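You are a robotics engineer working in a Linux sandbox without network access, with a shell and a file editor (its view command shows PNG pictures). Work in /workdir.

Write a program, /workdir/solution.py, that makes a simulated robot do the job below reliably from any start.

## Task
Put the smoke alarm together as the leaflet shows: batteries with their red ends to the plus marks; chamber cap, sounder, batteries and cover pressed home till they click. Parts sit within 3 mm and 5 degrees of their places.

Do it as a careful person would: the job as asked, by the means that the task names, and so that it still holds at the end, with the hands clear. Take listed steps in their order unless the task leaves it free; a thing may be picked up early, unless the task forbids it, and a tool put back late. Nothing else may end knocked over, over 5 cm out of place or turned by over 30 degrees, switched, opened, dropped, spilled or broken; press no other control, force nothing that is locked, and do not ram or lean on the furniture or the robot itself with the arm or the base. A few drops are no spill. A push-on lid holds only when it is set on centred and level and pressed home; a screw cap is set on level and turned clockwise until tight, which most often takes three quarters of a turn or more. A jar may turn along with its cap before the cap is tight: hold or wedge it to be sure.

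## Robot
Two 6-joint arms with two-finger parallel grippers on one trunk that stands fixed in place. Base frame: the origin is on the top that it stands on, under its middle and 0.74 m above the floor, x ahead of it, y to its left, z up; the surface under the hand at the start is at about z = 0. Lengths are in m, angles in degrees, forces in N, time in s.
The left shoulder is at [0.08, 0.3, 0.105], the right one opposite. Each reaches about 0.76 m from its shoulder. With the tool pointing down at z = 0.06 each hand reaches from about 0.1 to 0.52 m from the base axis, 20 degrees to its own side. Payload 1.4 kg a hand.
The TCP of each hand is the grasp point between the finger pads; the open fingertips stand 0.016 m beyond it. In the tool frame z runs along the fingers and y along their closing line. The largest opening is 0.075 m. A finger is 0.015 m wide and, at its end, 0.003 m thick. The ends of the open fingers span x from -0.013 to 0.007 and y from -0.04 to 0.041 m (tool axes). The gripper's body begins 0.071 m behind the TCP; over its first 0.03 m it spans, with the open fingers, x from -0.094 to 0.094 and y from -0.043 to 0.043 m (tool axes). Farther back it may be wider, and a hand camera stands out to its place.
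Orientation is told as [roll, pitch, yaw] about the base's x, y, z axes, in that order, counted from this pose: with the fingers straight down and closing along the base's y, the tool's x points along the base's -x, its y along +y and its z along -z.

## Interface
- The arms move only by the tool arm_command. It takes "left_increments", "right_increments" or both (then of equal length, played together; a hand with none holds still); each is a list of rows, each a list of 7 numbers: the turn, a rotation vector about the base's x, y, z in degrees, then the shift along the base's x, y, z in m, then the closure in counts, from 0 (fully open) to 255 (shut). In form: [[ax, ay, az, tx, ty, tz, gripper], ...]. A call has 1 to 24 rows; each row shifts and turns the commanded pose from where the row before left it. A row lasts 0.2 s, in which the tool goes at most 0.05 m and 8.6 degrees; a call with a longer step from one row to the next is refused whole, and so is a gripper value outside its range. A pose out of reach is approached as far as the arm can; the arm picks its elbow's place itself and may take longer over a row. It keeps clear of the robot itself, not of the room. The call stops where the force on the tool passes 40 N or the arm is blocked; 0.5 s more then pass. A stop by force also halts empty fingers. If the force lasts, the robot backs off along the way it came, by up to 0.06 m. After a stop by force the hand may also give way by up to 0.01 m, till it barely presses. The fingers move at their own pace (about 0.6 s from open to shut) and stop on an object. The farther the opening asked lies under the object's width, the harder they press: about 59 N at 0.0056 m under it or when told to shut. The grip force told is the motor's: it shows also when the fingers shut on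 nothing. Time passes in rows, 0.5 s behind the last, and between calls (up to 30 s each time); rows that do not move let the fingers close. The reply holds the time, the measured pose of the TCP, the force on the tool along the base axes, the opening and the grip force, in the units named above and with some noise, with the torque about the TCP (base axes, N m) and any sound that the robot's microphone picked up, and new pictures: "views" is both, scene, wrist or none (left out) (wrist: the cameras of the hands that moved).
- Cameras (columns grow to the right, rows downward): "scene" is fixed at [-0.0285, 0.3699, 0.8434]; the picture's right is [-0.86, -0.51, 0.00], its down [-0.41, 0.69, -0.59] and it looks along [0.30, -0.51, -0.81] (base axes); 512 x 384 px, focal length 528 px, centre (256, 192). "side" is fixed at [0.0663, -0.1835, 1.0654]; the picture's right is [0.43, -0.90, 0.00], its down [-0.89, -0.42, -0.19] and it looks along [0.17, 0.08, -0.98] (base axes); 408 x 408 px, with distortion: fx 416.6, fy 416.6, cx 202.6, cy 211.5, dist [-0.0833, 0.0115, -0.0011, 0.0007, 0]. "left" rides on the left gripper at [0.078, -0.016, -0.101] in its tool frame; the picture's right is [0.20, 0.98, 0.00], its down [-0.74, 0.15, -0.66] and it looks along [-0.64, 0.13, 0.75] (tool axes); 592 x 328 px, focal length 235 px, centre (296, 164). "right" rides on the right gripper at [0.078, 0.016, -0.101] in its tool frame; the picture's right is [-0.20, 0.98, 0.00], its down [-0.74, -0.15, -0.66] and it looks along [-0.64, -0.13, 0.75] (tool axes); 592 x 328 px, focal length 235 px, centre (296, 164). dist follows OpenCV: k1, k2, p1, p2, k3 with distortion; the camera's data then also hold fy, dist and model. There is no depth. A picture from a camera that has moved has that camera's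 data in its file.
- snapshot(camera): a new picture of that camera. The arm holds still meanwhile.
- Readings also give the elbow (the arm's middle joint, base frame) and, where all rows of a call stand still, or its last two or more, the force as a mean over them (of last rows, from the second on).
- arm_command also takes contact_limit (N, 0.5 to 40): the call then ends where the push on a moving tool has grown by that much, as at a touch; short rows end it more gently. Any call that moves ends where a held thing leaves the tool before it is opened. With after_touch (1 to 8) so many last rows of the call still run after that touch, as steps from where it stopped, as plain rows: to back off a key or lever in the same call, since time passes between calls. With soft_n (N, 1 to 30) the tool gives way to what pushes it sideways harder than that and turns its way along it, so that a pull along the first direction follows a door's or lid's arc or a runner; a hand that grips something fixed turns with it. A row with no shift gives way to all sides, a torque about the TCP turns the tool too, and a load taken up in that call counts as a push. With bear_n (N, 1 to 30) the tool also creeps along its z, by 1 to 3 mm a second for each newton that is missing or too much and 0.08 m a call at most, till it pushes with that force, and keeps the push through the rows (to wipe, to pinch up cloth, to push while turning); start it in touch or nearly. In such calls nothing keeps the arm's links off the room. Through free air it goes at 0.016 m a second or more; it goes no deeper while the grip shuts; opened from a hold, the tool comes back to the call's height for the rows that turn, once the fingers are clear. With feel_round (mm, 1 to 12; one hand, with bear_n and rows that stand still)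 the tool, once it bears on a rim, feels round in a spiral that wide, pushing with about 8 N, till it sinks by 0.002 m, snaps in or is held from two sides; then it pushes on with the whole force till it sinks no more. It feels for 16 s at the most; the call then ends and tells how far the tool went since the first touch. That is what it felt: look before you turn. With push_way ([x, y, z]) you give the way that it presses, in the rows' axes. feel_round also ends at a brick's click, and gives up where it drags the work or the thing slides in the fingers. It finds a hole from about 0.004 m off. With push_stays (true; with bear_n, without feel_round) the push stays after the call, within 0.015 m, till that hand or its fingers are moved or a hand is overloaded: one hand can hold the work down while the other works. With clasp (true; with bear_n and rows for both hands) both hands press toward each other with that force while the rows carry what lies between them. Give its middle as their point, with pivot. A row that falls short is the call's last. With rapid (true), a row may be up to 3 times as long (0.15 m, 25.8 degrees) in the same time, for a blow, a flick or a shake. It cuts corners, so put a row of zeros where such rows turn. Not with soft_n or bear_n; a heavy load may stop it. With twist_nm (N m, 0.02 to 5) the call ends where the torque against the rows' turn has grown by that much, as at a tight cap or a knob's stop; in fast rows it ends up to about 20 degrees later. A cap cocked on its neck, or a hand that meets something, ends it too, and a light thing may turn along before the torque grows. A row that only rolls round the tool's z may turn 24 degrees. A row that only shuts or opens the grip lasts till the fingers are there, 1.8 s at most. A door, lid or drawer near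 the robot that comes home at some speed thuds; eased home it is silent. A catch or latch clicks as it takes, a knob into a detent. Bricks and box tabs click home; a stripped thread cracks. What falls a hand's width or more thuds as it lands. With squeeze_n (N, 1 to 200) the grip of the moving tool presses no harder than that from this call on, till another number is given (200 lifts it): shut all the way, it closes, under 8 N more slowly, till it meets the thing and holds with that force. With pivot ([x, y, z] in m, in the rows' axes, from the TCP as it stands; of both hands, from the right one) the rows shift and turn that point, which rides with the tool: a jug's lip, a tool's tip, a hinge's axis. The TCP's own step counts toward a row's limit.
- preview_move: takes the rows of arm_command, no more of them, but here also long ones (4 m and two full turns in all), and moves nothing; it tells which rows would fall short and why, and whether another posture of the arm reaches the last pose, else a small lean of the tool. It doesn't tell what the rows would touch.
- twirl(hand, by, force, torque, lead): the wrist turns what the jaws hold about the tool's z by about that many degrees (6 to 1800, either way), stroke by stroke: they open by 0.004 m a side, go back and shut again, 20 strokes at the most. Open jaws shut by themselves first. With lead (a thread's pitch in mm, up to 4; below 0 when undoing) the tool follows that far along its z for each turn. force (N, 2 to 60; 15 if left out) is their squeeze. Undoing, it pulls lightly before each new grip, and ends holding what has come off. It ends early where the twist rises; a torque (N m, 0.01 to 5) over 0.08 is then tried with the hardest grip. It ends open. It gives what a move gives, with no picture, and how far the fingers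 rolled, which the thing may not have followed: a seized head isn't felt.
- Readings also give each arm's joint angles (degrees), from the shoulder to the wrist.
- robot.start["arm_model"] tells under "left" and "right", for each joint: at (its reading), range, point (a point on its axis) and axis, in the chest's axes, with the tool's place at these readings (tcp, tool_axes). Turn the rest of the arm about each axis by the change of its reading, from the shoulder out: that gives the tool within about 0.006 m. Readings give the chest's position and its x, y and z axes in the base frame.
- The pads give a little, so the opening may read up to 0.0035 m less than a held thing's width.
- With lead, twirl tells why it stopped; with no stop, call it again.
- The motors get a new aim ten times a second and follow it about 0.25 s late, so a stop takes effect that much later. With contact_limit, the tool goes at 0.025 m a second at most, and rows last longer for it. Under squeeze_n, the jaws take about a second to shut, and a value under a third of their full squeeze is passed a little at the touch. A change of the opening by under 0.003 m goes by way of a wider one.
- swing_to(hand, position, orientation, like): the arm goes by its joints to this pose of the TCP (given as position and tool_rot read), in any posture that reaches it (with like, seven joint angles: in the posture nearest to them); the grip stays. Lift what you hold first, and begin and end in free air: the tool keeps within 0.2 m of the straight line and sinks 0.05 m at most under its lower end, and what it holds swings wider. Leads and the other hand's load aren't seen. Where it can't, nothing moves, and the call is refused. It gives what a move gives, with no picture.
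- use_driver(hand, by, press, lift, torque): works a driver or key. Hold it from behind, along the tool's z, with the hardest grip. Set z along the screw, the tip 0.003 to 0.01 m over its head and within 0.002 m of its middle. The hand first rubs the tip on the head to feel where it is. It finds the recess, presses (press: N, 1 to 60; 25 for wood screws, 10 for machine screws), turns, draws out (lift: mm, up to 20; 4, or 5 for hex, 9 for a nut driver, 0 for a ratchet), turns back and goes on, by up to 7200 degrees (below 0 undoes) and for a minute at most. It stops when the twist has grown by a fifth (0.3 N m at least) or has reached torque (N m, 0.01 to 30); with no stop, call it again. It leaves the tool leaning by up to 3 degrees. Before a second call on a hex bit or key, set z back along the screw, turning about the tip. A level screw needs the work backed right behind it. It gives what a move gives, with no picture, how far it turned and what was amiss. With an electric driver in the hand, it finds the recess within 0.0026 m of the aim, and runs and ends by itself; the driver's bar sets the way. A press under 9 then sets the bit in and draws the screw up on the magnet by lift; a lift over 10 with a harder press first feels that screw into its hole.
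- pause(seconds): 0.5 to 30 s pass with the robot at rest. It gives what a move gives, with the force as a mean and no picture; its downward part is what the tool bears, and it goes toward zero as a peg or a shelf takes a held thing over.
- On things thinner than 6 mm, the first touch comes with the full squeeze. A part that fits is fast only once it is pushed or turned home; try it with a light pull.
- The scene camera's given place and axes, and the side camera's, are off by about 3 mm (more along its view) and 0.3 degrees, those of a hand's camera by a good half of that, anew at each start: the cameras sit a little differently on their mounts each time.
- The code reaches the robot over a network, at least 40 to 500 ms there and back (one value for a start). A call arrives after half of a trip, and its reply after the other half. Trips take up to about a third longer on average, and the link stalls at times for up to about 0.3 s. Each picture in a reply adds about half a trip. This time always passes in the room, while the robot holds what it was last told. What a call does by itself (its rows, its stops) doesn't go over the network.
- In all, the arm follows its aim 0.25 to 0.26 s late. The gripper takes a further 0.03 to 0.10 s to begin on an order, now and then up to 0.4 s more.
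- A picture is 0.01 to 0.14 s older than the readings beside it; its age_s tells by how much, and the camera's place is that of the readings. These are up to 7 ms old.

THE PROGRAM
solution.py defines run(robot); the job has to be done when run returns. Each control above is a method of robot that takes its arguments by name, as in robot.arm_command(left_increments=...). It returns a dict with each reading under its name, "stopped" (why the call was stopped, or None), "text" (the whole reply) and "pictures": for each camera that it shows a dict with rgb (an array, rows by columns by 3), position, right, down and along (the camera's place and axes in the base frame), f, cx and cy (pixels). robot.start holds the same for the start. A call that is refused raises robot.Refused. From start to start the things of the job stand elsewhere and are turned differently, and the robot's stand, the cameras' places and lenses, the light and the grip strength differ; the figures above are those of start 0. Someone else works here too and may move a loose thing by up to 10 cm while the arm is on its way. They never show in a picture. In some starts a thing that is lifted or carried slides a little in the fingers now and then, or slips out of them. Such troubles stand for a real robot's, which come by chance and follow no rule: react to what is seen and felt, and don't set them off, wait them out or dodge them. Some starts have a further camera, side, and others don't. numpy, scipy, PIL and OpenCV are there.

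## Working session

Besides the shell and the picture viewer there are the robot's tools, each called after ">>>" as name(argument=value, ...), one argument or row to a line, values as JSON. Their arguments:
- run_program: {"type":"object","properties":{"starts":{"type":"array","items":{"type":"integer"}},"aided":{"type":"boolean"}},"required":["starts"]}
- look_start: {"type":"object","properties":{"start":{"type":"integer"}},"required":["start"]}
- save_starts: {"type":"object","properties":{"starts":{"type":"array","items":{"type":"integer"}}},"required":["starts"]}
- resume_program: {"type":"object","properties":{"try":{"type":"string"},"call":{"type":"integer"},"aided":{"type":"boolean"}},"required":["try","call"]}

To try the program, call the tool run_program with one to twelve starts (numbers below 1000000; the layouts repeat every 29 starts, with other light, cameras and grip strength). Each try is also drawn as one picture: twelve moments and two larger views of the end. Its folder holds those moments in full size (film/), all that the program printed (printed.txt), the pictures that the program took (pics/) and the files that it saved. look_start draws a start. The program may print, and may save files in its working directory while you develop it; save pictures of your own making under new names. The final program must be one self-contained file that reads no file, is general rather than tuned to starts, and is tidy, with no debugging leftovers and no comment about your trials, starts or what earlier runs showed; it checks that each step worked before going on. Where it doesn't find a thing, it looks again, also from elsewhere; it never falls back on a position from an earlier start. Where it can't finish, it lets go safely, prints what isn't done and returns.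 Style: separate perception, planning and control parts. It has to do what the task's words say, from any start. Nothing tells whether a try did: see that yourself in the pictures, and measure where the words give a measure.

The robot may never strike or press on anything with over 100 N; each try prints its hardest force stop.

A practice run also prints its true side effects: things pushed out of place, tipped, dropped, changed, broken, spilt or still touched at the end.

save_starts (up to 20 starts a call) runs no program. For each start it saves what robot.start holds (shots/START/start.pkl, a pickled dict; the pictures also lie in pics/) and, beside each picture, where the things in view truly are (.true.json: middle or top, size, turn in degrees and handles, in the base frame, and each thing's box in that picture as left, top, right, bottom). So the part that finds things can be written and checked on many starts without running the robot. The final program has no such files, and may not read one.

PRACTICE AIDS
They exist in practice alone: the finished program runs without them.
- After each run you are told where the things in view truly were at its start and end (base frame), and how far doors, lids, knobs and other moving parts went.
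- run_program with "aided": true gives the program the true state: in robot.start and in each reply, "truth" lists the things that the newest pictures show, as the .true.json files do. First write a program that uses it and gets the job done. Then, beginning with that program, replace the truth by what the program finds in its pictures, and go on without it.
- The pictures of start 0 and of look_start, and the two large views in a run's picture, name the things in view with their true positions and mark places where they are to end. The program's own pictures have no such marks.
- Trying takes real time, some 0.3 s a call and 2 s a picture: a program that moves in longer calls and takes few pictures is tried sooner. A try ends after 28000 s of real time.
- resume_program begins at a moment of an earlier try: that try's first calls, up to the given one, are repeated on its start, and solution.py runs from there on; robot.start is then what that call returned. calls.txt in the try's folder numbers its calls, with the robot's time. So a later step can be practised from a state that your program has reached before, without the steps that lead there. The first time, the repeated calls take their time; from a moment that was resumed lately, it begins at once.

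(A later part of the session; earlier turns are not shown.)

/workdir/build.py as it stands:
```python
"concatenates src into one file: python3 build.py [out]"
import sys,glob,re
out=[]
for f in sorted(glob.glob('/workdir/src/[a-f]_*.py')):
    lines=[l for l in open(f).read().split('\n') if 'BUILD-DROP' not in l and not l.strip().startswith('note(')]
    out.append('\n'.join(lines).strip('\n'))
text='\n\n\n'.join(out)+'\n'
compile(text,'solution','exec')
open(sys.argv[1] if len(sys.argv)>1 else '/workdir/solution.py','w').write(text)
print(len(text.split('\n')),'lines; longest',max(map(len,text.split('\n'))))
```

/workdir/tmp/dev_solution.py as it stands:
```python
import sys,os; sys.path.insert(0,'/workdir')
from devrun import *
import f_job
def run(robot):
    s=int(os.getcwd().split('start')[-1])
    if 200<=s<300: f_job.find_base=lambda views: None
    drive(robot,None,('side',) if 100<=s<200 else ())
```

```bash
cd /workdir && cat src/b_things.py; cat src/e_control.py
```

```text
from a_geometry import *  # BUILD-DROP


# =============================================================================
# What the things look like
# =============================================================================
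# An outline is an array with one row for each sample of an edge: its point, the
# edge's direction, a direction across it, and weights on red, green and blue that
# grow that way (all zero where any change of colour will do).

ANY, LIGHTER, GREENER, REDDER, BLUER, WOODIER, BROWNER = (
    (0, 0, 0), (0, 1, 0), (-0.7, 1, -0.3), (1, -1, 0), (0, 0, 1), (0.7, 0.3, -1), (0.7, 0, -1))


def samples(points, along, across, change):
    return np.hstack(np.broadcast_arrays(points, along, across, change)).astype(float)


def line(start, end, across, count, change=ANY, spare=0.12):
    start, way = np.array(start, float), np.subtract(end, start)
    points = start + way * np.linspace(spare, 1 - spare, count)[:, None]
    return samples(points, way / norm(way), across, change)


def rectangle(x, y, half_x, half_y, z, count, change=ANY, spare=0.12):
    """Its colour change is the one met going outward."""
    corners = [(x + a * half_x, y + b * half_y, z) for a, b in ((1, -1), (1, 1), (-1, 1), (-1, -1))]
    ways = ((1, 0, 0), (0, 1, 0), (-1, 0, 0), (0, -1, 0))
    return np.vstack([line(corners[k], corners[(k + 1) % 4], ways[k], count, change, spare)
                      for k in range(4)])


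def circle(radius, z, count, change=ANY, x=0.0, y=0.0):
    """Its colour change is the one met going outward."""
    out = ring_points(1, 0, count)
    return samples(out * radius + (x, y, z), np.cross((0, 0, 1), out), out, change)


def facing(outline, eye):
    return ((eye - outline[:, :3]) * outline[:, 6:9]).sum(1) > 0


def near(outline, eye):
    return outline[facing(outline, eye)]


def far(outline, eye):
    return outline[~facing(outline, eye)]


def flanks(radius, zs, eye, count, change=ANY, x=0.0, y=0.0):
    """The two lines along which an upright cylinder stands out from what lies behind it."""
    way = eye - (x, y, 0)
    spread = np.degrees(np.arccos(min(1, radius / norm(way[:2]))))
    outs = [turn(Z, heading(way) + k * spread)[:3, X] for k in (-1, 1)]
    return np.vstack([line(*[out * radius + (x, y, z) for z in zs], out, count, change) for out in outs])


def silhouette(radius, zs, eye, count, change=ANY, x=0.0, y=0.0):
    return np.vstack([near(circle(radius, zs[0], count, change, x, y), eye),
                      far(circle(radius, zs[1], count, change, x, y), eye),
                      flanks(radius, zs, eye, int((zs[1] - zs[0]) / 3), change, x, y)])


def moved(outline, T):
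    R = T[:3, :3].T
    return np.hstack([apply(T, outline[:, :3]), outline[:, 3:6] @ R, outline[:, 6:9] @ R, outline[:, 9:]])


def less(change):
    return -np.array(change)


class Thing:
    """A rigid thing: its coloured solids and its outline as seen from an eye in its own frame."""

    def __init__(self, name, solids, outline=None, round=False):
        self.name, self.solids, self.outline, self.round = name, solids, outline, round
        self.corners = np.vstack([np.zeros(3)] + [solid.corners for solid in solids])
        self.height, self.radius = self.corners[:, Z].max(), norm(self.corners[:, :2], axis=1).max()


def fingers_outline(eye):
    edges = []
    for k in (-1, 1):
        for start, end, across, count in (
                ((8.5, 1.4, 11.1), (8.5, 4.9, -8), (0, k, 0), 12), ((8.5, 5, -12), (8.4, 21, -50), (0, k, 0), 12),
                ((8.5, 0.6, 11.1), (8.5, 2.4, 11.1), (0, 0, 1), 4), ((-4.6, -1, 10), (-20.1, -0.7, -7), (-1, 0, 0), 8),
                ((-21.9, -0.4, -9), (-45.8, 1.2, -36), (-1, 0, 0), 8)):
            edges.append(line(*(np.array([start, end]) + (0, OPENING / 2, 0)) * (1, k, 1), across, count))
    return np.vstack(edges)


OPEN_FINGERS = Thing("fingers", [], fingers_outline)

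# The base: origin on the table under the middle of the white dish, plus marks toward -y.
BOARD_HALF, BOARD_TOP, FLANGE, FLOOR, RIM, BAY_X = (87.2, 109.1), 18.3, 22.3, 27.7, 30.8, 44.0
PINS = ((-15, -12), (15, 46))
BOLTS = [(x, y) for x in (-73, 73) for y in (-94.9, 94.9)]


def base_outline(eye):
    rim = circle(66.8, RIM, 90, less(BLUER))
    steepness = ((rim[:, :3] - eye) * rim[:, 6:9]).sum(1) / (eye[Z] - RIM)
    edges = [far(rectangle(0, 0, *BOARD_HALF, BOARD_TOP, 36, less(WOODIER), 0.04), eye),
             near(rectangle(0, 0, *BOARD_HALF, 0.4, 16, less(WOODIER), 0.04), eye), rim[steepness > 0.45],
             far(circle(71.4, FLANGE, 90, WOODIER), eye), near(circle(71.4, BOARD_TOP, 90, WOODIER), eye)]
    edges += [far(circle(5.1, 23.3, 6, WOODIER, x, y), eye) for x, y in BOLTS] * 3
    for x in (-BAY_X, BAY_X):
        strip = np.vstack([rectangle(x, -10, 5.8, 6, FLOOR, 5, LIGHTER), rectangle(x, 5, 5.8, 9, FLOOR, 7, LIGHTER)])
        plus = rectangle(np.copysign(38.27, x), -36.45, 5.3, 5.3, FLOOR, 5, LIGHTER)
        edges += [strip[strip[:, 6] != 0], plus, line((x - 6, -3.1, FLOOR), (x + 6, -3.1, FLOOR), (0, -1, 0), 5, REDDER)]
    return np.vstack(edges)


BASE = Thing("base", [block((-87.2, 87.2), (-109.1, 109.1), (0, BOARD_TOP), "wood"),
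                      drum(69, (BOARD_TOP, FLOOR - 0.2), "white")]
             + [block((x - 10, x + 10), (y - 3, y + 3), (FLOOR, 40)) for x in (-BAY_X, BAY_X) for y in (-17.6, 17.6)]
             + [block((x - 6, x + 6), (y - 2, y + 2), (FLOOR, 45)) for x in (-BAY_X, BAY_X) for y in (-26.5, 26.5)]
             + [block((x - 6, x + 6), (-15, 15), (FLOOR - 1, FLOOR)) for x in (-BAY_X, BAY_X)]
             + [drum(2.4, (FLOOR, 40), x=x, y=y) for x, y in PINS], base_outline)


def tool_down(yaw, pitch=0):
    """The tool's orientation; a positive pitch swings the fingers away from the camera."""
    return turn(Z, yaw) @ turn(Y, -np.asarray(pitch)) @ DOWN


# A fine grip will put a part in; a rough one only moves it to another place on the table,
# and an awkward one does so where no other will.
FINE, ROUGH, AWKWARD = range(3)


class Grip:
    """A way to hold a part: where the fingertips go, how wide it is there, and how the tool stands.

    Fingers that come with a skew or a roll swing the part round as they close.
    """

    def __init__(self, tips, width, yaw, pitch, roll, skew, rank, cost):
        self.tips, self.width, self.rank = np.array(tips, float), width, rank
        self.span = (width + 8 * abs(np.sin(np.radians(skew)))) / np.cos(np.radians(skew))
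        askew = shift(*tips) @ turn(Z, yaw + skew) @ turn(X, roll)
        self.T = askew @ tool_down(0, pitch) @ shift(-3, 0, -FINGERTIP)
        self.swing = askew @ turn(Z, -yaw) @ shift(*-self.tips)
        self.cost = cost + 0.3 * min(abs(pitch), 30) + 0.1 * (abs(roll) + abs(skew)) + 2 * rank


def grips(tips, width, yaws=(0,), rank=FINE, rolls=(0,), skews=(0,), cost=0):
    return [Grip(tips, width, yaw, pitch, roll, skew, max(rank, abs(pitch) // 10 - 2), cost)
            for yaw in yaws for roll in rolls for skew in skews for pitch in range(-40, 41, 10)]


class Part(Thing):
    """A part of the alarm, with its origin under its middle, and how it is handled.

    lead_in: how far over its seat it first meets something; catch: how far over its seat
    it may come to rest when it has found its way in; bedding: the push that sets it level after its click.
    """

    def __init__(self, name, solids, outline, grips, lead_in, catch, clicks=False, bedding=0, round=True):
        super().__init__(name, solids, outline, round)
        self.grips, self.lead_in, self.catch, self.clicks, self.bedding = grips, lead_in, catch, clicks, bedding
        self.spins = turn(Z, np.arange(0, 360, 15 if round else 360))
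        self.in_hand = self.in_place = self

    def on_any_ground(self):
        """The part as it looks against something other than the table."""
        return Thing(self.name, self.solids, lambda eye: self.outline(eye) * np.repeat((1, 0), (9, 3)))


CHAMBER_Y, POST_Y = -32.0, 32.0
CHIPS = ((-16, 14.45, 3.5), (-15, 1.45, 4.5), (14, 8.45, 5.5), (15, -4.55, 2.5))


def circuit_outline(eye):
    return np.vstack([far(rectangle(0, 0, 21, 53, 2, 22, less(GREENER), 0.05), eye),
                      near(rectangle(0, 0, 21, 53, 1.5, 22, less(GREENER), 0.05), eye),
                      *[circle(3.05, 2, 10, GREENER, x, y) for x, y in PINS],
                      circle(12.3, 26, 36, LIGHTER, y=CHAMBER_Y), far(circle(15.5, 24, 30, y=CHAMBER_Y), eye),
                      near(circle(18.7, 2, 30, GREENER, y=CHAMBER_Y), eye),
                      far(rectangle(0, 0, 7.05, 7.05, 6.2, 4, GREENER), eye),
                      far(circle(4.9, 6.8, 16, less(REDDER), y=POST_Y), eye)]
                     + [rectangle(x, y, 2, half, 3.1, 2, GREENER, 0.3) for x, y, half in CHIPS])


CIRCUIT = Part("circuit board",
               [block((-21, 21), (-53, 53), (0, 2), "green"), drum(15.5, (2, 24), "dark", y=CHAMBER_Y),
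                drum(13.5, (24, 26), "dark", y=CHAMBER_Y), drum(18.7, (2, 7), "dark", y=CHAMBER_Y),
                block((-7, 7), (-7, 7), (2, 6.2)), drum(3.5, (6, 17)), drum(4.9, (2, 7), y=POST_Y)],
               circuit_outline,
               grips((0, CHAMBER_Y, 12), 31, np.r_[-135:-44:15]) + grips((0, CHAMBER_Y, 12), 31, np.r_[45:136:15], cost=2)
               + grips((0, CHAMBER_Y, 18), 31, np.r_[-30:31:15, 150:211:15], ROUGH)
               + grips((0, 0, 3), 14, (90,), AWKWARD) + grips((0, POST_Y, 3), 10, np.r_[0:360:30], AWKWARD),
               lead_in=9, catch=4, round=False)


def screen_outline(eye):
    return np.vstack([near(circle(18.95, 0, 50, BROWNER), eye), far(circle(18.9, 9.4, 50, BROWNER), eye),
                      circle(16, 9.7, 50, less(BROWNER))])


SCREEN = Part("insect screen", [drum(18.9, (0, 9), "dark"), drum(18.9, (9, 9.5), "glint"), drum(15.5, (9, 9.6))],
              screen_outline, grips((0, 0, 2), 38), lead_in=19, catch=6)

CAP = Part("chamber cap", [drum(18.8, (0, 10.7), "dark"), drum(17.5, (10, 12), "dark")],
           lambda eye: silhouette(18.9, (0, 10.75), eye, 60, (1.4, 0.6, -2)),
           grips((0, 0, 3.5), 38), lead_in=10, catch=5, clicks=True)


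def screen_rim(eye):
    rim = circle(16, 9.7, 70, LIGHTER)
    return rim[rim[:, 6:8] @ eye[:2] > 0.3 * norm(eye[:2])]


SCREEN.in_hand, SCREEN.in_place = SCREEN.on_any_ground(), Thing(SCREEN.name, [], screen_rim)
CAP.in_hand = CAP.in_place = CAP.on_any_ground()

SOUNDER = Part("sounder", [drum(15, (0, 15), "cream"), drum(14, (15, 16), "cream"), drum(3.9, (15, 16.1))],
               lambda eye: np.vstack([silhouette(15.05, (0, 14.95), eye, 50), circle(3.87, 16.15, 20, BLUER)]),
               grips((0, 0, 4), 30), lead_in=6, catch=3.5, clicks=True)

PLUNGER = Part("plunger", [drum(8, (0, 41), "red"), drum(6.3, (41, 43), "red")],
               lambda eye: silhouette(8, (0, 41), eye, 30, less(REDDER)), grips((0, 0, 22), 16), lead_in=11, catch=5)

# A battery lies along its y, with the red end toward -y.
CELL_AXES = shift(z=7.3) @ turn(X, 90)
# Turned by this, it has its blue length where it was and its red end on the other side.
END_FOR_END = shift(y=11.95) @ turn(Z, 180)


def battery_outline(eye):
    eye = apply(inv(CELL_AXES), eye)
    ends = [(11.8, (1, 0, -1), near), (23.75, less(REDDER), near), (-23.75, (-1, 0, 1), near if eye[Z] > -24 else far)]
    edges = [flanks(7.3, (-23, 11), eye, 14, less(BLUER)), flanks(7.3, (12, 23), eye, 4, less(REDDER))]
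    for z, change, seen in ends + [(23.75, (1, 0, -1), far)] * int(eye[Z] > 24):
        edges.append(seen(circle(7.3, z, 24, change), eye))
        edges[-1][:, 6:9] = (0, 0, 1)
    return moved(np.vstack(edges), CELL_AXES)


BATTERY = Part("battery", placed([drum(7.3, (-23.75, 11.8), "blue"), drum(7.3, (11.8, 23.75), "red")], CELL_AXES),
               battery_outline,
               grips((0, 0, 2.5), 14.5, (-90, 90)) + grips((0, -1, 3), 50, (0, 180), ROUGH)
               + [grip for y in (-14, 14) for grip in grips((0, y, 2.5), 14.5, (-90, 90), ROUGH)
                  + grips((0, y, 4), 14.5, (-90, 90), AWKWARD, (-10, 0, 10), (-32, -16, 0, 16, 32))],
               lead_in=15, catch=9, clicks=True, bedding=18, round=False)


def cover_outline(eye):
    top = circle(71, 37.8, 100, less(BLUER))
    return np.vstack([top if norm(eye[:2]) < 90 else far(top, eye),
                      far(circle(26.9, 52.2, 50, less(LIGHTER)), eye), near(circle(9.05, 54, 24, LIGHTER), eye)])


COVER = Part("cover", [drum(71, (0, 30)), drum(71, (30, 37.8), "white"), drum(69, (37, 40), "white"),
                       drum(26.9, (40, 52), "white"), drum(25, (52, 53.9), "white"), drum(9, (53, 54))],
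             cover_outline, grips((0, 0, 42), 54), lead_in=12, catch=6.5, clicks=True)

# The steps of the leaflet: each part, and its seat on the base or on the circuit board.
STEPS = ((CIRCUIT, BASE, (0, 0, 30.7)), (SCREEN, CIRCUIT, (0, CHAMBER_Y, 7)), (CAP, CIRCUIT, (0, CHAMBER_Y, 16.5)),
         (SOUNDER, CIRCUIT, (0, POST_Y, 2)), (PLUNGER, CIRCUIT, (0, 0, 6.2)),
         (BATTERY, BASE, (BAY_X, 1, 29.8)), (BATTERY, BASE, (-BAY_X, 1, 29.8)), (COVER, BASE, (0, 0, FLANGE)))

# The leaflet leans on an easel that faces its -x. The sheet's own x runs up its slope.
SHEET = shift(-96.4, 0, 5.4) @ turn(Y, -60)


def leaflet_outline(eye):
    return moved(np.vstack([line((0, -210.4, 0), (0, 210.4, 0), (1, 0, 0), 40, LIGHTER, 0.02)]
                           + [line((0, y, 0), (297, y, 0), (0, -y / 210, 0), 24, LIGHTER, 0.02) for y in (-210.4, 210.4)]), SHEET)


LEAFLET = Thing("leaflet", [Solid([(x, y, z) for y in (-210, 210) for x, z in ((-96, 0), (-96, 5), (54, 265), (97, 0))])],
                leaflet_outline)

# Fields on the sheet: from and to along x, from and to along y, and whether they are light or dark.
PRINT = ((2, 9, -205, 205, 1), (12, 85, 162, 205, 1), (12, 75, -52, 40, 1), (12, 85, -205, -150, 1), (275, 292, -205, -15, 1),
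         (14, 76, -141, -60, -1), (18, 72, 60, 140, -1), (200, 248, 110, 185, -1), (186, 228, -198, -4, -1),
         (98, 138, 4, 196, -1), (-8, -30, -205, -70, -1), (-8, -30, -70, 70, -1), (-8, -30, 70, 205, -1))

BATTERY_REST = Thing("battery rest", [block((-34, 34), (-35, 35), (0, 6), "dark"), block((-25, 25), (-28, 28), (6, 11), "dark")])

# The loose things in the order in which they are looked for: their main colour, the size
# and the height of its patch, and the least rating that counts as a find.
HALLMARKS = {COVER: ("white", 65, 38, 0.42), BATTERY: ("blue", 12, 10, 0.36), CIRCUIT: ("green", 30, 2, 0.36),
             BATTERY_REST: ("dark", 38, 6, 0.48), SOUNDER: ("cream", 15, 11, 0.38), PLUNGER: ("red", 12, 25, 0.5),
             SCREEN: ("glint", 26, 9, 0.475), CAP: ("dark", 19, 9, 0.44)}

# The surroundings in the frame of the base, and the robot's fixed parts in its own.
ANY_EASEL = Solid([(x, y, z) for y in (-370, 370) for x, z in ((105, 0), (220, 267), (425, 267), (425, 0))])
WALLS = [block((425, 900), (-2000, 2000), (0, 2000)), block((-2000, 2000), (610, 900), (0, 2000))]
ROBOT_FEET = [drum(60, (0, 70)), Solid(np.vstack([ring_points(42, 60, 8), ring_points(52, 600, 8, x=-220)]))] + [
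    solid for y in (-300, 300) for solid in (drum(44, (0, 110), x=60, y=y), block((24, 96), (y - 100, y + 100), (0, 2)))]
from d_planning import *  # BUILD-DROP
from notes import note  # BUILD-DROP


# =============================================================================
# Control
# =============================================================================

# How far each joint stops short of its aim, moving down and moving up.
LEADS = np.array([(-0.15, -0.62, -0.36, -0.33, -0.33, -0.36), (0.15, 0.48, 0.36, 0.33, 0.33, 0.3)])
# The joints' stiffness, in N mm for each degree.
STIFFNESS = np.radians([80, 80, 80, 10, 10, 10]) * 1000
# With the hand straight ahead the fingertips are closest to where they are read to be.
AHEAD = np.array([0, 20, 80, 80, 90, 0.0])


class Arm:
    """One arm: its calibration, and moves that make up for its joints' friction and softness."""

    def __init__(self, robot, name):
        self.robot, self.name, self.side = robot, name, SIDES[name]
        self.errors, self.stand, self.mount = np.zeros(11), np.eye(4), nominal_mount(self.side)
        self.sightings, self.calibrated, self.clicks = [], False, 0
        self.closure = 0
        self.read(robot.start)
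        self.hold(None, None)
        self.home, self.aim, self.strain = self.joints, self.joints, np.zeros(6)

    def read(self, reply):
        rotation = Rotation.from_euler("xyz", reply[self.name + "_tool_rot"], degrees=True).as_matrix()
        self.joints = inverse(self.side, pose(rotation, 1000 * np.array(reply[self.name + "_position"])) @ DOWN)
        self.opening = 1000 * reply[self.name + "_opening"]
        self.pictures = reply.get("pictures")
        self.force = np.array(reply[self.name + "_wrist_force"])  # BUILD-DROP
        self.clicks += any(text.startswith("heard") and ("snap" in text or "click" in text) for text in reply["text"].splitlines())

    @property
    def offsets(self):
        return self.errors[:6]

    def tool_at(self, joints):
        return self.stand @ forward(self.side, joints + self.offsets)

    @property
    def tool(self):
        return self.tool_at(self.joints)

    def solve(self, tool):
        return inverse(self.side, inv(self.stand) @ tool) - self.offsets

    def balls(self, joints, opening=None, load=None):
        centres, radii, links = body_balls(self.side, joints + self.offsets, self.opening if opening is None else opening,
                                           self.load if load is None else load)
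        return apply(self.stand, centres), radii, links

    def body_room(self, joints, opening=None, load=None):
        """How far the hand and its load are from the robot's own body."""
        load = self.load if load is None else load
        rooms = foot_room(apply(self.tool_at(joints), load[:, :3])) - load[:, 3]
        return np.minimum(guard_room(joints, self.opening if opening is None else opening), rooms.min(-1, initial=99))

    def solids(self):
        return placed(arm_solids(self.side, self.joints + self.offsets, self.opening), self.stand)

    def call(self, control, aims, **options):
        """Hands one of the robot's controls a row for each aim."""
        tools = forward(self.side, np.vstack([self.aim, aims]))
        rows = [[*map(float, step[3:]), *map(float, step[:3] / 1000), self.closure] for step in gap(tools[:-1], tools[1:])]
        try:
            return control(**{self.name + "_increments": rows}, **options)
        except self.robot.Refused as refusal:
            raise Setback("a move of the %s arm was refused: %s" % (self.name, refusal))

    def first_barred(self, path):
        """The first posture on a path that the robot would not let the arm take, or None."""
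        weights = np.abs(np.diff(path, axis=0)).max(1) / np.clip(guard_room(path[1:], self.opening), 10, 60)
        aims = path[1:][np.searchsorted(np.cumsum(weights), np.linspace(0, 0.9999 * weights.sum(), 25)[1:])]
        short = re.search(r"row (\d+):", self.call(self.robot.preview_move, aims)["text"])
        note("barred", short and (int(short[1]), aims[int(short[1]) - 1], guard_room(aims[int(short[1]) - 1], self.opening)))
        return short and aims[int(short[1]) - 1]

    def send(self, aims, **options):
        """Plays a row for each aim. Returns False if the arm was stopped on the way."""
        aims = np.clip(aims, JOINT_LOW + 0.2, JOINT_HIGH - 0.2)
        for first in range(0, len(aims), 24):
            batch = aims[first:first + 24]
            reply = self.call(self.robot.arm_command, batch, **options)
            self.read(reply)
            self.aim, stopped = batch[-1], reply["stopped"] or any("out of reach" in key for key in reply)
            if stopped:
                self.relax(reply)
            if self.emptied:
                raise Setback("the %s slipped out of the fingers" % self.item.thing.name)
            if stopped:
                return False
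        return True

    def relax(self, reply):
        """After a stop: aims the arm at where the reply shows it, so that it pushes no longer."""
        self.aim, self.strain = self.joints, np.zeros(6)
        position, orientation, like = (reply[self.name + reading] for reading in ("_position", "_tool_rot", "_joint angles"))
        with suppress(self.robot.Refused):
            self.read(self.robot.swing_to(hand=self.name, position=position, orientation=orientation, like=like))

    def spaced(self, waypoints, stride):
        """Aims along the waypoints, at most a stride apart at the tool and closer at both ends."""
        path = through(waypoints)
        tools = forward(self.side, path)
        steps = gap(tools[:-1], tools[1:])
        cost = np.maximum(norm(steps[:, :3], axis=1) / stride, norm(steps[:, 3:], axis=1) / 7.5)
        rows = np.r_[0, np.cumsum(cost)]
        marks = np.linspace(0, rows[-1], int(rows[-1]) + 2)[1:]
        if len(marks) > 1:
            marks = np.sort(np.r_[marks, marks[0] / 3, marks[-1] - marks[0] / 3])
        return np.transpose([np.interp(marks, rows, joint) for joint in path.T])

    def follow(self, legs):
        """Moves along legs of joint waypoints, slowing down at the end of each."""
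        if legs:
            legs = [np.array(leg) for leg in legs]
            legs[-1][-1] += np.where(legs[-1][-1] > legs[-1][-2], LEADS[1], LEADS[0])
            legs[0][0], self.strain = self.aim, np.zeros(6)
            if not self.send(np.vstack([self.spaced(leg, 30) for leg in legs])):
                raise Setback("the %s arm was stopped on its way" % self.name)

    def shortfall(self, tool):
        """The joint motion that takes the tool to a pose, leaving alone what is near enough."""
        way = self.solve(tool) - self.joints
        if not np.isfinite(way).all():
            raise Setback("out of the %s arm's reach" % self.name)
        way[3:] *= np.abs(way[3:]) > 0.3
        slopes = jacobian(self.side, self.joints + self.offsets)[:3, :3]
        way[:3] += np.linalg.solve(slopes, gap(self.tool_at(self.joints + way), tool)[:3])
        way[:3] *= np.abs(way[:3]) * norm(slopes, axis=0) > 0.25
        return way

    def step(self, tool, force=0, stride=10, **options):
        """One straight move toward a pose, pressing down with the force if the hand is held up.

        Each joint is aimed past its goal by what it lags and by what the force bends it.
        """
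        way, here = self.shortfall(tool), self.tool
        lag = np.clip(self.aim - self.strain - self.joints, 2 * LEADS[0] - 0.3, 2 * LEADS[1] + 0.3) * (not force)
        line_step = gap(here, self.tool_at(self.joints + way))
        count = int(max(norm(line_step[:3]) / stride, norm(line_step[3:]) / 5)) + 1
        stations = self.solve(nudged(here, line_step * np.linspace(0, 1, count + 1)[:, None]))
        if not np.isfinite(stations).all():
            raise Setback("out of the %s arm's reach" % self.name)
        ways = np.where(way != 0, np.diff(stations, axis=0), 0)
        self.strain = -force * np.degrees(jacobian(self.side, self.joints + self.offsets)[Z]) / STIFFNESS
        aims = self.strain + stations[1:] + np.where(
            ways > 0, np.maximum(LEADS[1], lag), np.where(ways < 0, np.minimum(LEADS[0], lag), lag))
        if not self.send(np.vstack([self.spaced([self.aim, aims[0]], 8), aims[1:], aims[-1]]), **options):
            raise Setback("the %s hand met something" % self.name)

    def settle(self, tool, tolerance=0.5, tries=6):
        for _ in range(tries):
            miss = gap(self.tool, tool)
            if max(norm(miss[:2]), abs(miss[2]) / 2, norm(miss[3:]) / 1.5) < tolerance:
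                break
            self.step(tool)

    def grip(self, opening, **options):
        closure = int(np.clip(255 * (1 - opening / OPENING), 0, 255))
        if closure != self.closure:
            self.closure = closure
            self.send([self.aim] * 3, **options)

    def hold(self, item, T):
        """Notes that the hand holds an item, at T in the tool's frame."""
        self.item, self.held, self.load = item, T, load_balls(item.thing, T) if item else NO_LOAD
        self.width = self.opening

    @property
    def emptied(self):
        return self.item is not None and self.opening < self.width - 4

    def rest(self):
        """Stands still for a moment and takes new readings."""
        self.read(self.robot.pause(seconds=0.8))

    def look(self):
        for _ in range(4):
            before = self.joints
            if not self.send([self.aim], views="wrist"):
                raise Setback("the %s arm was stopped while it looked" % self.name)
            if np.abs(self.joints - before).max() < 0.4:
                break
        return View(self.pictures[self.name], self.tool @ self.mount, placed(hand_solids(self.opening), self.tool))

    def anchor(self, camera):
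        """Shifts the arm's model so that the camera is where it has been seen to be."""
        self.stand = camera @ inv(self.tool @ self.mount) @ self.stand

    def calibrate_mount(self, views):
        """Finds the camera's place on the hand from pictures of the open fingers."""
        views = [View(view.picture, self.mount) for view in views]
        fingers, share = fit(views, OPEN_FINGERS, np.eye(4), (2, 2, 2, 0.1, 0.1, 0.1), (9, 6, 4, 2.5, 2))
        if share > 0.5:
            self.mount = inv(fingers) @ self.mount

    def calibrate_joints(self, base, doubt):
        """Fits joint offsets, and a shift and tilt of the whole arm, to all sightings of the base.

        Returns the pose of the base, which may lie off the given one by about the doubt.
        """
        joints, seen = (np.array(column) for column in zip(*self.sightings))
        spreads = np.outer(norm(seen[:, :3, 3], axis=1) / 200, (0.6, 0.6, 0.6, 0.2, 0.2, 0.2))
        foot = shift(*shoulder(self.side))

        def misses(unknowns):
            self.errors = unknowns[:11]
            self.stand = nudged(foot, np.r_[self.errors[6:], 0]) @ inv(foot)
            return np.r_[(gap(self.tool_at(joints) @ self.mount @ seen, base @ standing(*unknowns[11:])) / spreads).ravel(),
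                         gap(self.tool_at(AHEAD), forward(self.side, AHEAD))[:2] / 3,
                         unknowns / (1, 2, 2, 4, 4, 4, 20, 20, 10, 0.8, 0.8, doubt, doubt, doubt / 5)]

        unknowns = least_squares(misses, np.r_[self.errors, 0, 0, 0], loss="soft_l1").x
        misses(unknowns)
        return base @ standing(*unknowns[11:])
```

```bash
cd /workdir && cat src/a_geometry.py
```

```text
"""Assembles the smoke alarm with two arms and their wrist cameras.

Lengths are in mm and angles in degrees. Poses are 4 x 4 matrices.
"""
import re
from contextlib import suppress
from functools import cached_property

import cv2
import numpy as np
from scipy.optimize import least_squares
from scipy.spatial import ConvexHull
from scipy.spatial.transform import Rotation

inv = np.linalg.inv
norm = np.linalg.norm
X, Y, Z = 0, 1, 2


class Setback(Exception):
    """A step did not work out."""


class Surprise(Setback):
    """Things turned out to lie otherwise than a plan took them to."""


class Blocked(Setback):
    """An arm has no way to where it should go."""


# =============================================================================
# Geometry
# =============================================================================

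def pose(rotation=np.eye(3), position=(0, 0, 0)):
    rotation, position = np.asarray(rotation), np.asarray(position)
    T = np.zeros(np.broadcast_shapes(rotation.shape[:-2], position.shape[:-1]) + (4, 4))
    T[..., :3, :3], T[..., :3, 3], T[..., 3, 3] = rotation, position, 1
    return T


def shift(x=0, y=0, z=0):
    return pose(position=np.stack(np.broadcast_arrays(x, y, z), -1))


def turn(axis, angle):
    c, s = np.cos(np.radians(angle)), np.sin(np.radians(angle))
    T = np.zeros(np.shape(angle) + (4, 4)) + np.eye(4)
    i, j = (axis + 1) % 3, (axis + 2) % 3
    T[..., i, i], T[..., i, j], T[..., j, i], T[..., j, j] = c, -s, s, c
    return T


def standing(x, y, yaw=0, z=0):
    return shift(x, y, z) @ turn(Z, yaw)


def apply(T, points):
    points = np.asarray(points, float)
    moved = np.atleast_2d(points) @ np.swapaxes(T[..., :3, :3], -1, -2) + T[..., None, :3, 3]
    return moved[..., 0, :] if points.ndim == 1 else moved


def nudged(T, step):
    """T shifted by step[:3] and turned about its own origin by step[3:], in outer axes."""
    step = np.asarray(step, float)
    spin = Rotation.from_rotvec(step[..., 3:].reshape(-1, 3), degrees=True).as_matrix().reshape(step.shape[:-1] + (3, 3))
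    return pose(spin @ T[..., :3, :3], T[..., :3, 3] + step[..., :3])


def gap(A, B):
    """The step that nudges A into B."""
    spin = Rotation.from_matrix(B[..., :3, :3] @ np.swapaxes(A[..., :3, :3], -1, -2))
    return np.concatenate([B[..., :3, 3] - A[..., :3, 3], spin.as_rotvec(degrees=True)], -1)


def distance(A, B):
    return norm((A - B)[:3, 3])


def heading(vector):
    return np.degrees(np.arctan2(vector[..., 1], vector[..., 0]))


def upright(T):
    """The pose on the table that is nearest to T."""
    return standing(*T[:2, 3], heading(T[:3, X]))


def wrapped(angle):  # BUILD-DROP
    return (angle + 180) % 360 - 180  # BUILD-DROP


class Solid:
    """A convex body with a colour."""

    def __init__(self, corners, colour=None, planes=None):
        self.corners, self.colour = np.asarray(corners, float), colour
        if planes is None:
            planes = np.unique(ConvexHull(self.corners).equations.round(5), axis=0)
        self.planes = planes

    def at(self, T):
        return Solid(apply(T, self.corners), self.colour, self.planes @ inv(T))

    def clearance(self, points):
        """How far the points lie outside; never more than the true distance."""
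        return (points @ self.planes[:, :3].T + self.planes[:, 3]).max(-1)

    def entry(self, eye, points, margin=0.0):
        """The share of the way from the eye to each point at which the body begins, or inf."""
        start = self.planes[:, :3] @ eye + self.planes[:, 3] - margin
        slope = (points - eye) @ self.planes[:, :3].T + 1e-9
        crossing = -start / slope
        enter = np.where(slope < 0, crossing, 0).max(-1)
        leave = np.where(slope > 0, crossing, np.inf).min(-1)
        return np.where(enter < leave, np.maximum(enter, 0), np.inf)


def block(xs, ys, zs, colour=None):
    return Solid([(x, y, z) for x in xs for y in ys for z in zs], colour)


def ring_points(radius, z, count, x=0.0, y=0.0):
    a = (np.arange(count) + 0.5) * 2 * np.pi / count
    return np.c_[x + radius * np.cos(a), y + radius * np.sin(a), np.full(count, z)]


def drum(radius, zs, colour=None, x=0.0, y=0.0):
    return Solid(np.vstack([ring_points(radius, z, 24, x, y) for z in zs]), colour)


def placed(solids, T):
    return [solid.at(T) for solid in solids]


def hidden(eye, points, solids, margin):
    covered = np.zeros(len(points), bool)
    for solid in solids:
        covered |= solid.entry(eye, points, margin) < 1
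    return covered


# =============================================================================
# The robot
# =============================================================================

SIDES = {"left": -1, "right": 1}
DOWN = turn(Y, 180)
UPPER_ARM, FOREARM, WRIST_DROP = 264.0, (245.0, 0.0, 60.0), 74.0
TCP_OFFSET = (44.0, 0.0, 166.2)
JOINT_LOW = np.array([-148, -88, 2, -88, 2, -118.0])
JOINT_HIGH = np.array([173, 118, 175, 88, 178, 118.0])
OPENING = 75.0
FINGERTIP = 16.0
FOOT_AXIS = ((60, -372, 45), (60, -228, 45))


def shoulder(side):
    return np.array([60.0, -300.0 * side, 105.0])


def link_poses(side, joints):
    """Poses of the upper arm, forearm, wrist, wrist centre and tool."""
    q = np.moveaxis(np.asarray(joints, float), -1, 0)
    upper = shift(*shoulder(side)) @ turn(Z, side * q[0]) @ shift(20) @ turn(Y, q[1])
    fore = upper @ shift(z=UPPER_ARM) @ turn(Y, q[2] - 90)
    wrist = fore @ shift(*FOREARM) @ turn(Y, q[3] - 90)
    centre = wrist @ shift(z=-WRIST_DROP) @ turn(X, -side * (q[4] - 90))
    tool = centre @ turn(Z, -side * q[5]) @ DOWN @ shift(*TCP_OFFSET)
    return upper, fore, wrist, centre, tool


def forward(side, joints):
    return link_poses(side, joints)[-1]


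def inverse(side, tool):
    """Joint angles for tool poses, elbow up; the elbow's is nan where they are too far."""
    centre = apply(tool, -np.array(TCP_OFFSET)) - shoulder(side)
    swing = heading(centre)
    R = turn(Z, -swing) @ tool @ DOWN
    pitch = np.arctan2(R[..., 0, 2], R[..., 2, 2])
    roll = np.degrees(np.arcsin(np.clip(-R[..., 1, 2], -1, 1)))
    spin = np.degrees(np.arctan2(R[..., 1, 0], R[..., 1, 1]))
    out = np.hypot(centre[..., 0], centre[..., 1]) - 20 + WRIST_DROP * np.sin(pitch)
    up = centre[..., 2] + WRIST_DROP * np.cos(pitch)
    fore = norm(FOREARM)
    cosine = (out ** 2 + up ** 2 - UPPER_ARM ** 2 - fore ** 2) / (2 * UPPER_ARM * fore)
    bend = np.arccos(np.where(np.abs(cosine) < 0.999, cosine, np.nan))
    lift = np.degrees(np.arctan2(out, up)
                      - np.arctan2(fore * np.sin(bend), UPPER_ARM + fore * np.cos(bend)))
    elbow = np.degrees(bend + np.arctan2(FOREARM[2], FOREARM[0]))
    return np.stack([side * swing, lift, elbow, np.degrees(pitch) + 180 - lift - elbow,
                     90 - side * roll, -side * spin], -1)


def joint_room(joints, which=slice(6)):
    """The least angle that is left to a joint's limit or to the stretched elbow."""
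    room = np.minimum(joints - JOINT_LOW - (0, 0, 28, 0, 0, 0), JOINT_HIGH - joints)
    return np.nan_to_num(room[..., which].min(-1), nan=-99.0)


def jacobian(side, joints):
    """Step of the tool for one degree of each joint, in columns."""
    return gap(forward(side, joints), forward(side, joints + 0.01 * np.eye(6))).T / 0.01


def nominal_mount(side):
    """The wrist camera's pose in the tool frame."""
    mount = shift(77.8, 15.7, -101.0) @ turn(Z, 101.7) @ turn(X, -41.07)
    return np.diag([1, side, 1, 1]) @ mount @ np.diag([side, 1, 1, 1])


# A finger's corners: x, z and the thickness outward from its pad.
FINGER = np.array([(x, y, z) for x, z, thick in (
    (7, 16, 2), (0, 16, 2), (8.5, -9, 5), (-21, -7, 5), (8.5, -57, 24), (-46, -36, 12), (8.5, -66, 25), (-50, -66, 25))
    for y in (0, thick)])
FINGERS = {k: [Solid(corners * (1, k, 1)) for corners in (FINGER[:8], FINGER[4:])] for k in (-1, 1)}
PALM = block((-94, 14), (-62, 62), (-100, -59))


def hand_solids(opening):
    return [PALM] + [solid.at(shift(y=k * opening / 2)) for k in FINGERS for solid in FINGERS[k]]


def arm_balls(side, opening):
    """Balls (x, y, z, radius) that cover each link of link_poses, in its own frame."""
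    fingers = [(x, k * (opening / 2 + y), z, radius) for k in (-1, 1) for x, y, z, radius in (
        (5, 1.5, 14, 2), (1, 1.5, 14, 2), (5, 2, 6, 3), (-5, 2, 6, 3), (4, 2, -3, 4), (-12, 2, -3, 4), (3, 4, -16, 6),
        (-10, 4, -16, 6), (-22, 4, -16, 6), (0, 7, -32, 10), (-28, 6, -32, 10), (-4, 12, -56, 15), (-40, 12, -56, 15))]
    palm = [(x, y, -85, 26) for x in (-8, -70) for y in (-40, 0, 40)]
    camera = [(82, 16 * side, -112, 30), (40, 8 * side, -110, 25)]
    return [np.array(balls, float) for balls in (
        [(0, 0, z, 48) for z in (0, 66, 132, 198, 264)],
        [(0, 0, 0, 45), (60, 0, 55, 42), (120, 0, 60, 38), (180, 0, 60, 38), (245, 0, 60, 45)],
        [(30, 0, -25, 40), (75, 0, -70, 40), (30, 0, -74, 38)],
        [(0, 0, 0, 40), (0, 0, -45, 38)],
        fingers + palm + camera)]


def body_balls(side, joints, opening, load=np.zeros((0, 4))):
    """Centres, radii and link numbers of the balls that cover an arm and its load."""
    groups = arm_balls(side, opening)
    groups[-1] = np.vstack([groups[-1], load])
    centres = [apply(T, balls[:, :3]) for T, balls in zip(link_poses(side, joints), groups)]
    links = np.repeat(np.arange(len(groups)), [len(balls) for balls in groups])
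    return np.concatenate(centres, -2), np.vstack(groups)[:, 3], links


def axis_distance(points, start, end):
    way = np.subtract(end, start)
    share = np.clip(((points - start) * way).sum(-1) / (way * way).sum(-1), 0, 1)
    return norm(points - start - share[..., None] * way, axis=-1)


def guard_room(joints, opening):
    """How far a posture is from being refused as too near the robot's own body; the same for both arms.

    The robot keeps balls round its hand out of capsules round its mast, foot and upper arm.
    """
    upper, _, wrist, _, tool = link_poses(1, joints)
    half = opening / 2
    pairs = ((-1, half + 1.5, -4, 18), (-44, half - 12.5, -67, 48), (-3, half + 12.5, -60, 24), (-99, 53, -67, 5))
    balls = np.vstack([pairs, np.multiply(pairs, (1, -1, 1, 1)), (88, 21, -114, 19), (-63, 7, -87, 41)])
    centres = np.concatenate([apply(tool, balls[:, :3]), apply(wrist, [(81, 16, -76)])], -2)
    capsules = (((-5, 0, 0), (-5, 0, 39), 46), ((15, 0, 60), (-226, 0, 600), 19), (*FOOT_AXIS, 33),
                ((60, -300, 101), (60, -300, 103), 56), (apply(upper, [(-2, 0, 28)]), apply(upper, [(-50, 0, 264)]), 43))
    gaps = np.min([axis_distance(centres, start, end) - radius for start, end, radius in capsules], 0)
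    return (gaps - np.r_[balls[:, 3], 20]).min(-1)


def foot_room(points):
    """How far points are from the rounded bulk of the nearer arm's foot, which overhangs the table."""
    return axis_distance(np.where([0, 1, 0], -np.abs(points), points), *FOOT_AXIS) - 42


def arm_solids(side, joints, opening):
    """Convex bodies round the links of an arm, to tell what it hides."""
    centres, radii, links = body_balls(side, joints, opening)
    spokes = np.array([(x, y, z) for x in (-1, 0, 1) for y in (-1, 0, 1) for z in (-1, 0, 1) if x or y or z])
    shells = centres[:, None] + radii[:, None, None] * spokes / norm(spokes, axis=1)[:, None]
    groups = [links == 0, links == 1, (links == 2) | (links == 3), (links == 4) & (radii > 20)]
    return ([Solid(shells[group].reshape(-1, 3)) for group in groups]
            + placed(hand_solids(opening), forward(side, joints)))
```

```bash
cd /workdir && cp tmp/dev_solution.py solution.py
```

```text
(no output)
```

>>> run_program(
  starts=[471],
  aided=true,
)

```text
start 471: the program ran to its end; ended at 652 s after 408 calls; force stops 0; side effects: none; picture: runs/048_start471/film.png
truly, at the start (base frame, m): circuit board middle [0.379, 0.615, 0.013], turned -34.0 degrees; insect screen middle [0.345, 0.469, 0.005], turned 16.0 degrees; red test plunger middle [0.208, 0.338, 0.022], turned 128.0 degrees; chamber cap middle [0.57, 0.414, 0.006], turned -90.0 degrees; sounder middle [0.313, 0.402, 0.008], turned -141.0 degrees; blue battery middle [0.098, -0.005, 0.007], turned -140.0 degrees; blue battery middle [0.135, 0.174, 0.007], turned 112.0 degrees; alarm cover middle [0.438, -0.205, 0.027], turned 128.0 degrees; battery rest middle [0.265, 0.025, 0.006], turned -90.0 degrees; white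 pizza box lid flap middle [0.21, -0.682, 0.002], turned to 0.0 degrees (shut 90.0, open 0.0)
truly, at the end (base frame, m): circuit board middle [0.32, 0.21, 0.043], turned -90.0 degrees; insect screen middle [0.32, 0.178, 0.042], turned -60.0 degrees; red test plunger middle [0.32, 0.21, 0.058], turned 8.0 degrees; chamber cap middle [0.32, 0.178, 0.053], turned 59.0 degrees; sounder middle [0.32, 0.242, 0.04], turned -127.0 degrees; blue battery middle [0.276, 0.21, 0.037], turned -90.0 degrees; blue battery middle [0.364, 0.21, 0.037], turned -89.0 degrees; alarm cover middle [0.32, 0.21, 0.049], turned 68.0 degrees; battery rest middle [0.265, 0.025, 0.006], turned -90.0 degrees; white pizza box lid flap middle [0.21, -0.682, 0.002], turned to 0.0 degrees (shut 90.0, open 0.0)
truly, parts that move: white pizza box lid flap turns from 90 (shut) to 0 (open) degrees: 0 at the start, 0 to 0 on the way, 0 at the end
```

```bash
cd /workdir && python3 build.py; grep -n -E "=====|PLAN|Setback|stock|calibrated" runs/048_start471/dev.txt | head -50; sed -n '/===== chamber cap/,/===== sounder/p' runs/048_start471/dev.txt | cut -c1-220 | head -40; head -c 1500 runs/047_start471/calls.txt; wc -l runs/047_start471/calls.txt
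```

```text
2043 lines; longest 131
1:17 calibrated left [-0.06 -0.35  0.62 -2.69 -2.84 -2.43 -8.68  6.02  5.4   0.44  0.3 ] [319.29 210.64] -0.6598957535016005
2:17 stock first board:2/0(t0.7,d29) screen:3(t0.7,d6) cap:7(t0.8,d10) sounder:5(t0.8,d5) plunger:6(t0.8,d22) battery:1/-2(t0.8,d19) battery:2/-10(t0.6,d27) cover:4(t0.5,d12) rest:4(t0.8,d5) leaflet:3
4:===== circuit board
5:17 t=38 cpu=11 PLAN left circuit board final from [ 55. 408.  -0.] to [ 0.  0. 31.] merit 20.0 open 55 tips [  0. -32.  12.] cost 0.0
6:21 stock hover board:8/1(t0.7,d4) screen:3(t0.8,d5) cap:7(t0.8,d10) sounder:5(t0.8,d5) plunger:6(t0.8,d22) battery:1/-2(t0.8,d19) battery:2/-10(t0.6,d27) cover:4(t0.5,d12) rest:4(t0.8,d5) leaflet:?
24:===== insect screen
25:43 t=84 cpu=14 PLAN left insect screen final from [ 25. 261.  -0.] to [  0. -32.  38.] merit 18.2 open 62 tips [0. 0. 2.] cost 0.0
26:47 stock hover screen:4(t0.8,d4) cap:6(t0.8,d7) sounder:5(t0.8,d5) plunger:6(t0.8,d22) battery:1/-2(t0.8,d19) battery:2/-10(t0.6,d27) cover:4(t0.5,d12) rest:4(t0.8,d5) leaflet:3
48:===== chamber cap
49:74 t=129 cpu=17 PLAN left chamber cap final from [255. 206.  -0.] to [  0. -32.  48.] merit 9.1 open 62 tips [0.  0.  3.5] cost 6.0
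50:79 stock hover cap:4(t0.8,d4) sounder:2(t0.8,d5) plunger:6(t0.8,d22) battery:1/-2(t0.8,d19) battery:2/-10(t0.6,d27) cover:4(t0.5,d12) rest:4(t0.8,d5) leaflet:3
79:===== sounder
80:118 t=202 cpu=20 PLAN left sounder final from [ -6. 191.  -0.] to [-0. 32. 33.] merit 18.4 open 54 tips [0. 0. 4.] cost 0.0
81:122 stock hover sounder:3(t0.8,d4) plunger:6(t0.8,d22) battery:1/-2(t0.8,d19) battery:2/-10(t0.6,d27) cover:4(t0.5,d12) rest:4(t0.8,d5) leaflet:3
107:===== plunger
108:152 t=251 cpu=22 PLAN left plunger final from [-110.  132.   -0.] to [ 0. -0. 37.] merit 20.9 open 40 tips [ 0.  0. 22.] cost 0.0
109:156 stock hover plunger:4(t0.8,d4) battery:1/-2(t0.8,d19) battery:2/-10(t0.6,d27) cover:4(t0.5,d12) rest:4(t0.8,d5) leaflet:3
129:===== battery
130:185 t=298 cpu=25 PLAN left battery RELAY from [-185.  -38.    0.] to [-140. -175.    0.] merit 21.6 open 74 tips [ 0. -1.  3.] cost 2.0
131:190 stock hover battery:3/0(t0.8,d4) battery:2/-10(t0.6,d27) cover:4(t0.5,d12) rest:2(t0.9,d5) leaflet:?
144:211 t=341 cpu=26 PLAN left battery final from [-140. -175.    0.] to [44.  1. 30.] merit 17.7 open 38 tips [0.  0.  2.5] cost 0.0
145:215 stock hover battery:4/2(t0.9,d4) battery:2/-10(t0.6,d27) cover:8(t0.5,d11) rest:3(t0.9,d5) leaflet:3
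177:===== battery
178:272 calibrated right [ 0.9   0.5  -0.32 -0.19  2.34  0.76 -3.29  2.59  0.24 -0.47 -0.77] [319.29 210.64] -0.6598968465616449
179:272 t=442 cpu=36 PLAN right battery RELAY from [-220. -216.    0.] to [-175. -210.    0.] merit 21.4 open 38 tips [0.  0.  2.5] cost 0.0
180:276 stock hover battery:0/0(t0.7,d4) cover:8(t0.5,d11) rest:2(t0.9,d5) leaflet:?
193:301 t=491 cpu=38 PLAN left battery final from [-175. -210.    0.] to [-44.   1.  30.] merit 18.6 open 38 tips [0.  0.  2.5] cost 0.0
194:305 stock hover battery:6/0(t0.9,d4) cover:8(t0.5,d11) rest:4(t0.9,d4) leaflet:?
223:===== cover
224:339 t=547 cpu=40 PLAN right cover RELAY from [ 121. -422.    0.] to [-105. -350.    0.] merit 21.9 open 75 tips [ 0.  0. 42.] cost 0.0
225:343 stock hover cover:3(t0.7,d4) rest:4(t0.9,d4) leaflet:3
236:367 t=589 cpu=42 PLAN left cover final from [-105. -350.    0.] to [ 0.  0. 22.] merit 18.4 open 75 tips [ 0.  0. 42.] cost 0.0
237:371 stock hover cover:8(t0.9,d4) rest:4(t0.9,d4) leaflet:?
===== chamber cap
74 t=129 cpu=17 PLAN left chamber cap final from [255. 206.  -0.] to [  0. -32.  48.] merit 9.1 open 62 tips [0.  0.  3.5] cost 6.0
79 stock hover cap:4(t0.8,d4) sounder:2(t0.8,d5) plunger:6(t0.8,d22) battery:1/-2(t0.8,d19) battery:2/-10(t0.6,d27) cover:4(t0.5,d12) rest:4(t0.8,d5) leaflet:3
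79 look chamber cap [ 0.14 -0.58  3.76  0.03 -0.02 -0.  ] 0.98 
81 look chamber cap [-0.72 -0.63 -0.33  0.11 -0.03 -0.  ] 0.73 
83 look chamber cap [-0.75  0.31 -0.95  0.01  0.07  0.  ] 0.70 
92  hold [ 0.51  1.1   0.11  0.03 -0.38  0.  ] 0.61 at [ 0.97  1.12 20.99] open 37.0 true [247.4 205.2  20. ] yaw -91.0 tilt 1 span [14. 26.]
96  hold [ 0.14  0.91  0.08 -0.   -0.43 -0.  ] 0.78 at [ 0.6   0.92 20.96] open 37.0 true [  2.1 -34.6  77. ] yaw 59.0 tilt 2 span [70. 83.]
96  bearings [ 0.38 -1.14 -0.29 -0.27  0.12  0.12]
98  hold [-0.22  0.19  0.18 -0.01 -0.6  -0.  ] 0.84 at [ 0.38  1.11 21.14] open 37.0 true [  1.1 -32.6  67. ] yaw 59.0 tilt 2 span [60. 73.]
98  bearings [ 0.04  0.07 -0.2  -0.07 -0.03 -0.01]
102    lower [ 1.   -1.1  10.45 -0.19 -0.26  0.19] F [ 2.8 -2.1 -0.2]
103    lower [-1.47  0.22  6.62  0.1  -0.06  0.28] F [1.2 0.2 1.3]
104    lower [0.2  0.84 2.72 0.09 0.19 0.09] F [-1.7  1.8 -0.5]
105    lower [ 0.3  -0.72  1.04 -0.01 -0.   -0.2 ] F [ 0.5 -0.6  0.3]
106    lower [ 0.08  0.09 -0.45 -0.01  0.   -0.1 ] F [ 1.8 -1.6  4. ]
107    lower [ 0.69  1.35 -0.95  0.3  -0.08 -0.13] F [ 1.8 -2.   5.7]
108    lower [ 0.36  0.89 -1.26  0.2   0.   -0.09] F [-0.2 -0.1  4.3]
109  hold [-0.27  0.08  0.27  0.01 -0.36  0.  ] 0.84 at [ 0.12  1.19 21.4 ] open 37.0 true [  1.1 -31.6  54. ] yaw 59.0 tilt 2 span [48. 61.]
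109  bearings [ 0.24 -0.95  0.6   0.63  0.06 -0.18]
110    press 6 [ 1.19 -0.86 -1.8   0.07 -0.11 -0.06] F [ 1.9 -2.3  6.2]
111    press 10 [ 0.59 -1.51 -2.41 -0.03 -0.11 -0.16] F [ 0.8 -1.1 10.3]
   ! 112 arm_command None ['heard: snap']
112    press 14 [ 1.1  -1.88 -3.5  -0.23 -0.11  0.04] F [-0.3 -1.6 15.3]
113    press 18 [ 0.98 -2.23 -4.   -0.34 -0.03  0.07] F [ 0.3 -1.5 20.7]
115  hold [ 0.01 -0.03  0.09  0.02 -0.32  0.  ] 0.74 at [ 0.12  1.16 21.49] open 37.0 true [  1.1 -31.6  53. ] yaw 59.0 tilt 1 span [47. 59.]
115  bearings [-0.35 -0.77 -0.53 -0.04  0.05 -0.08]
115    seated [ 0.86 -0.41 -2.01 -0.08 -0.22 -0.2 ] F [-0.6 -1.1  2.2]
118  bearings [-0.05 -0.39 -0.53  0.09 -0.03  0.09]
118 look chamber cap [ 0.42 -0.52 -1.18 -0.68  0.03  0.  ] 0.86 true [  1.1 -31.6  53. ] yaw 59.0 tilt 0 span [47. 59.]
checkpoint 118
===== sounder
1 2.6 s arm_command
2 5.0 s arm_command
3 5.2 s snapshot
4 5.5 s snapshot
5 14.8 s preview_move
6 18.3 s arm_command
7 19.2 s arm_command
8 20.1 s preview_move
9 25.4 s arm_command
10 26.3 s arm_command
11 27.6 s preview_move
12 33.1 s arm_command
13 38.0 s arm_command
14 38.9 s arm_command
15 39.8 s preview_move
16 43.8 s arm_command
17 44.7 s arm_command
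18 60.2 s arm_command
19 60.5 s preview_move
20 64.8 s arm_command
21 65.7 s arm_command
22 69.7 s arm_command
23 70.8 s arm_command
24 71.7 s arm_command
25 74.0 s arm_command
26 74.9 s arm_command
27 76.2 s arm_command
28 77.9 s arm_command
29 79.0 s arm_command
30 80.5 s arm_command
31 82.7 s arm_command
32 83.6 s arm_command
33 84.3 s preview_move
34 89.5 s arm_command
35 90.4 s arm_command
36 92.8 s arm_command
37 93.7 s arm_command
38 96.2 s arm_command
39 97.3 s arm_command
40 98.4 s arm_command
41 99.5 s arm_command
42 101.2 s arm_command
43 102.3 s arm_command
44 103.3 s arm_command
45 104.2 s arm_command
46 107.2 s arm_command
47 109.5 s arm_command
48 110.4 s arm_command
49 112.7 s arm_command
50 113.0 s preview_move
51 118.5 s arm_command
52 119.4 s arm_command
53 120.3 s arm_command
54 125.4 s arm_command
55 126.3 s arm_command
56 128.3 s arm_command
57 129.3 s arm_command
58 130.5 s arm_command
59 132.2 s arm_command
60 133.3 s arm_command
61 135.2 s arm_command
62 137.1 s arm_command
63 138.0 s arm_command
64 138.6 s preview_move
65 142.9 s arm_command
66 143.8 s arm_command
67 145.4 s arm_command
68 146.3 s 195 runs/047_start471/calls.txt
```

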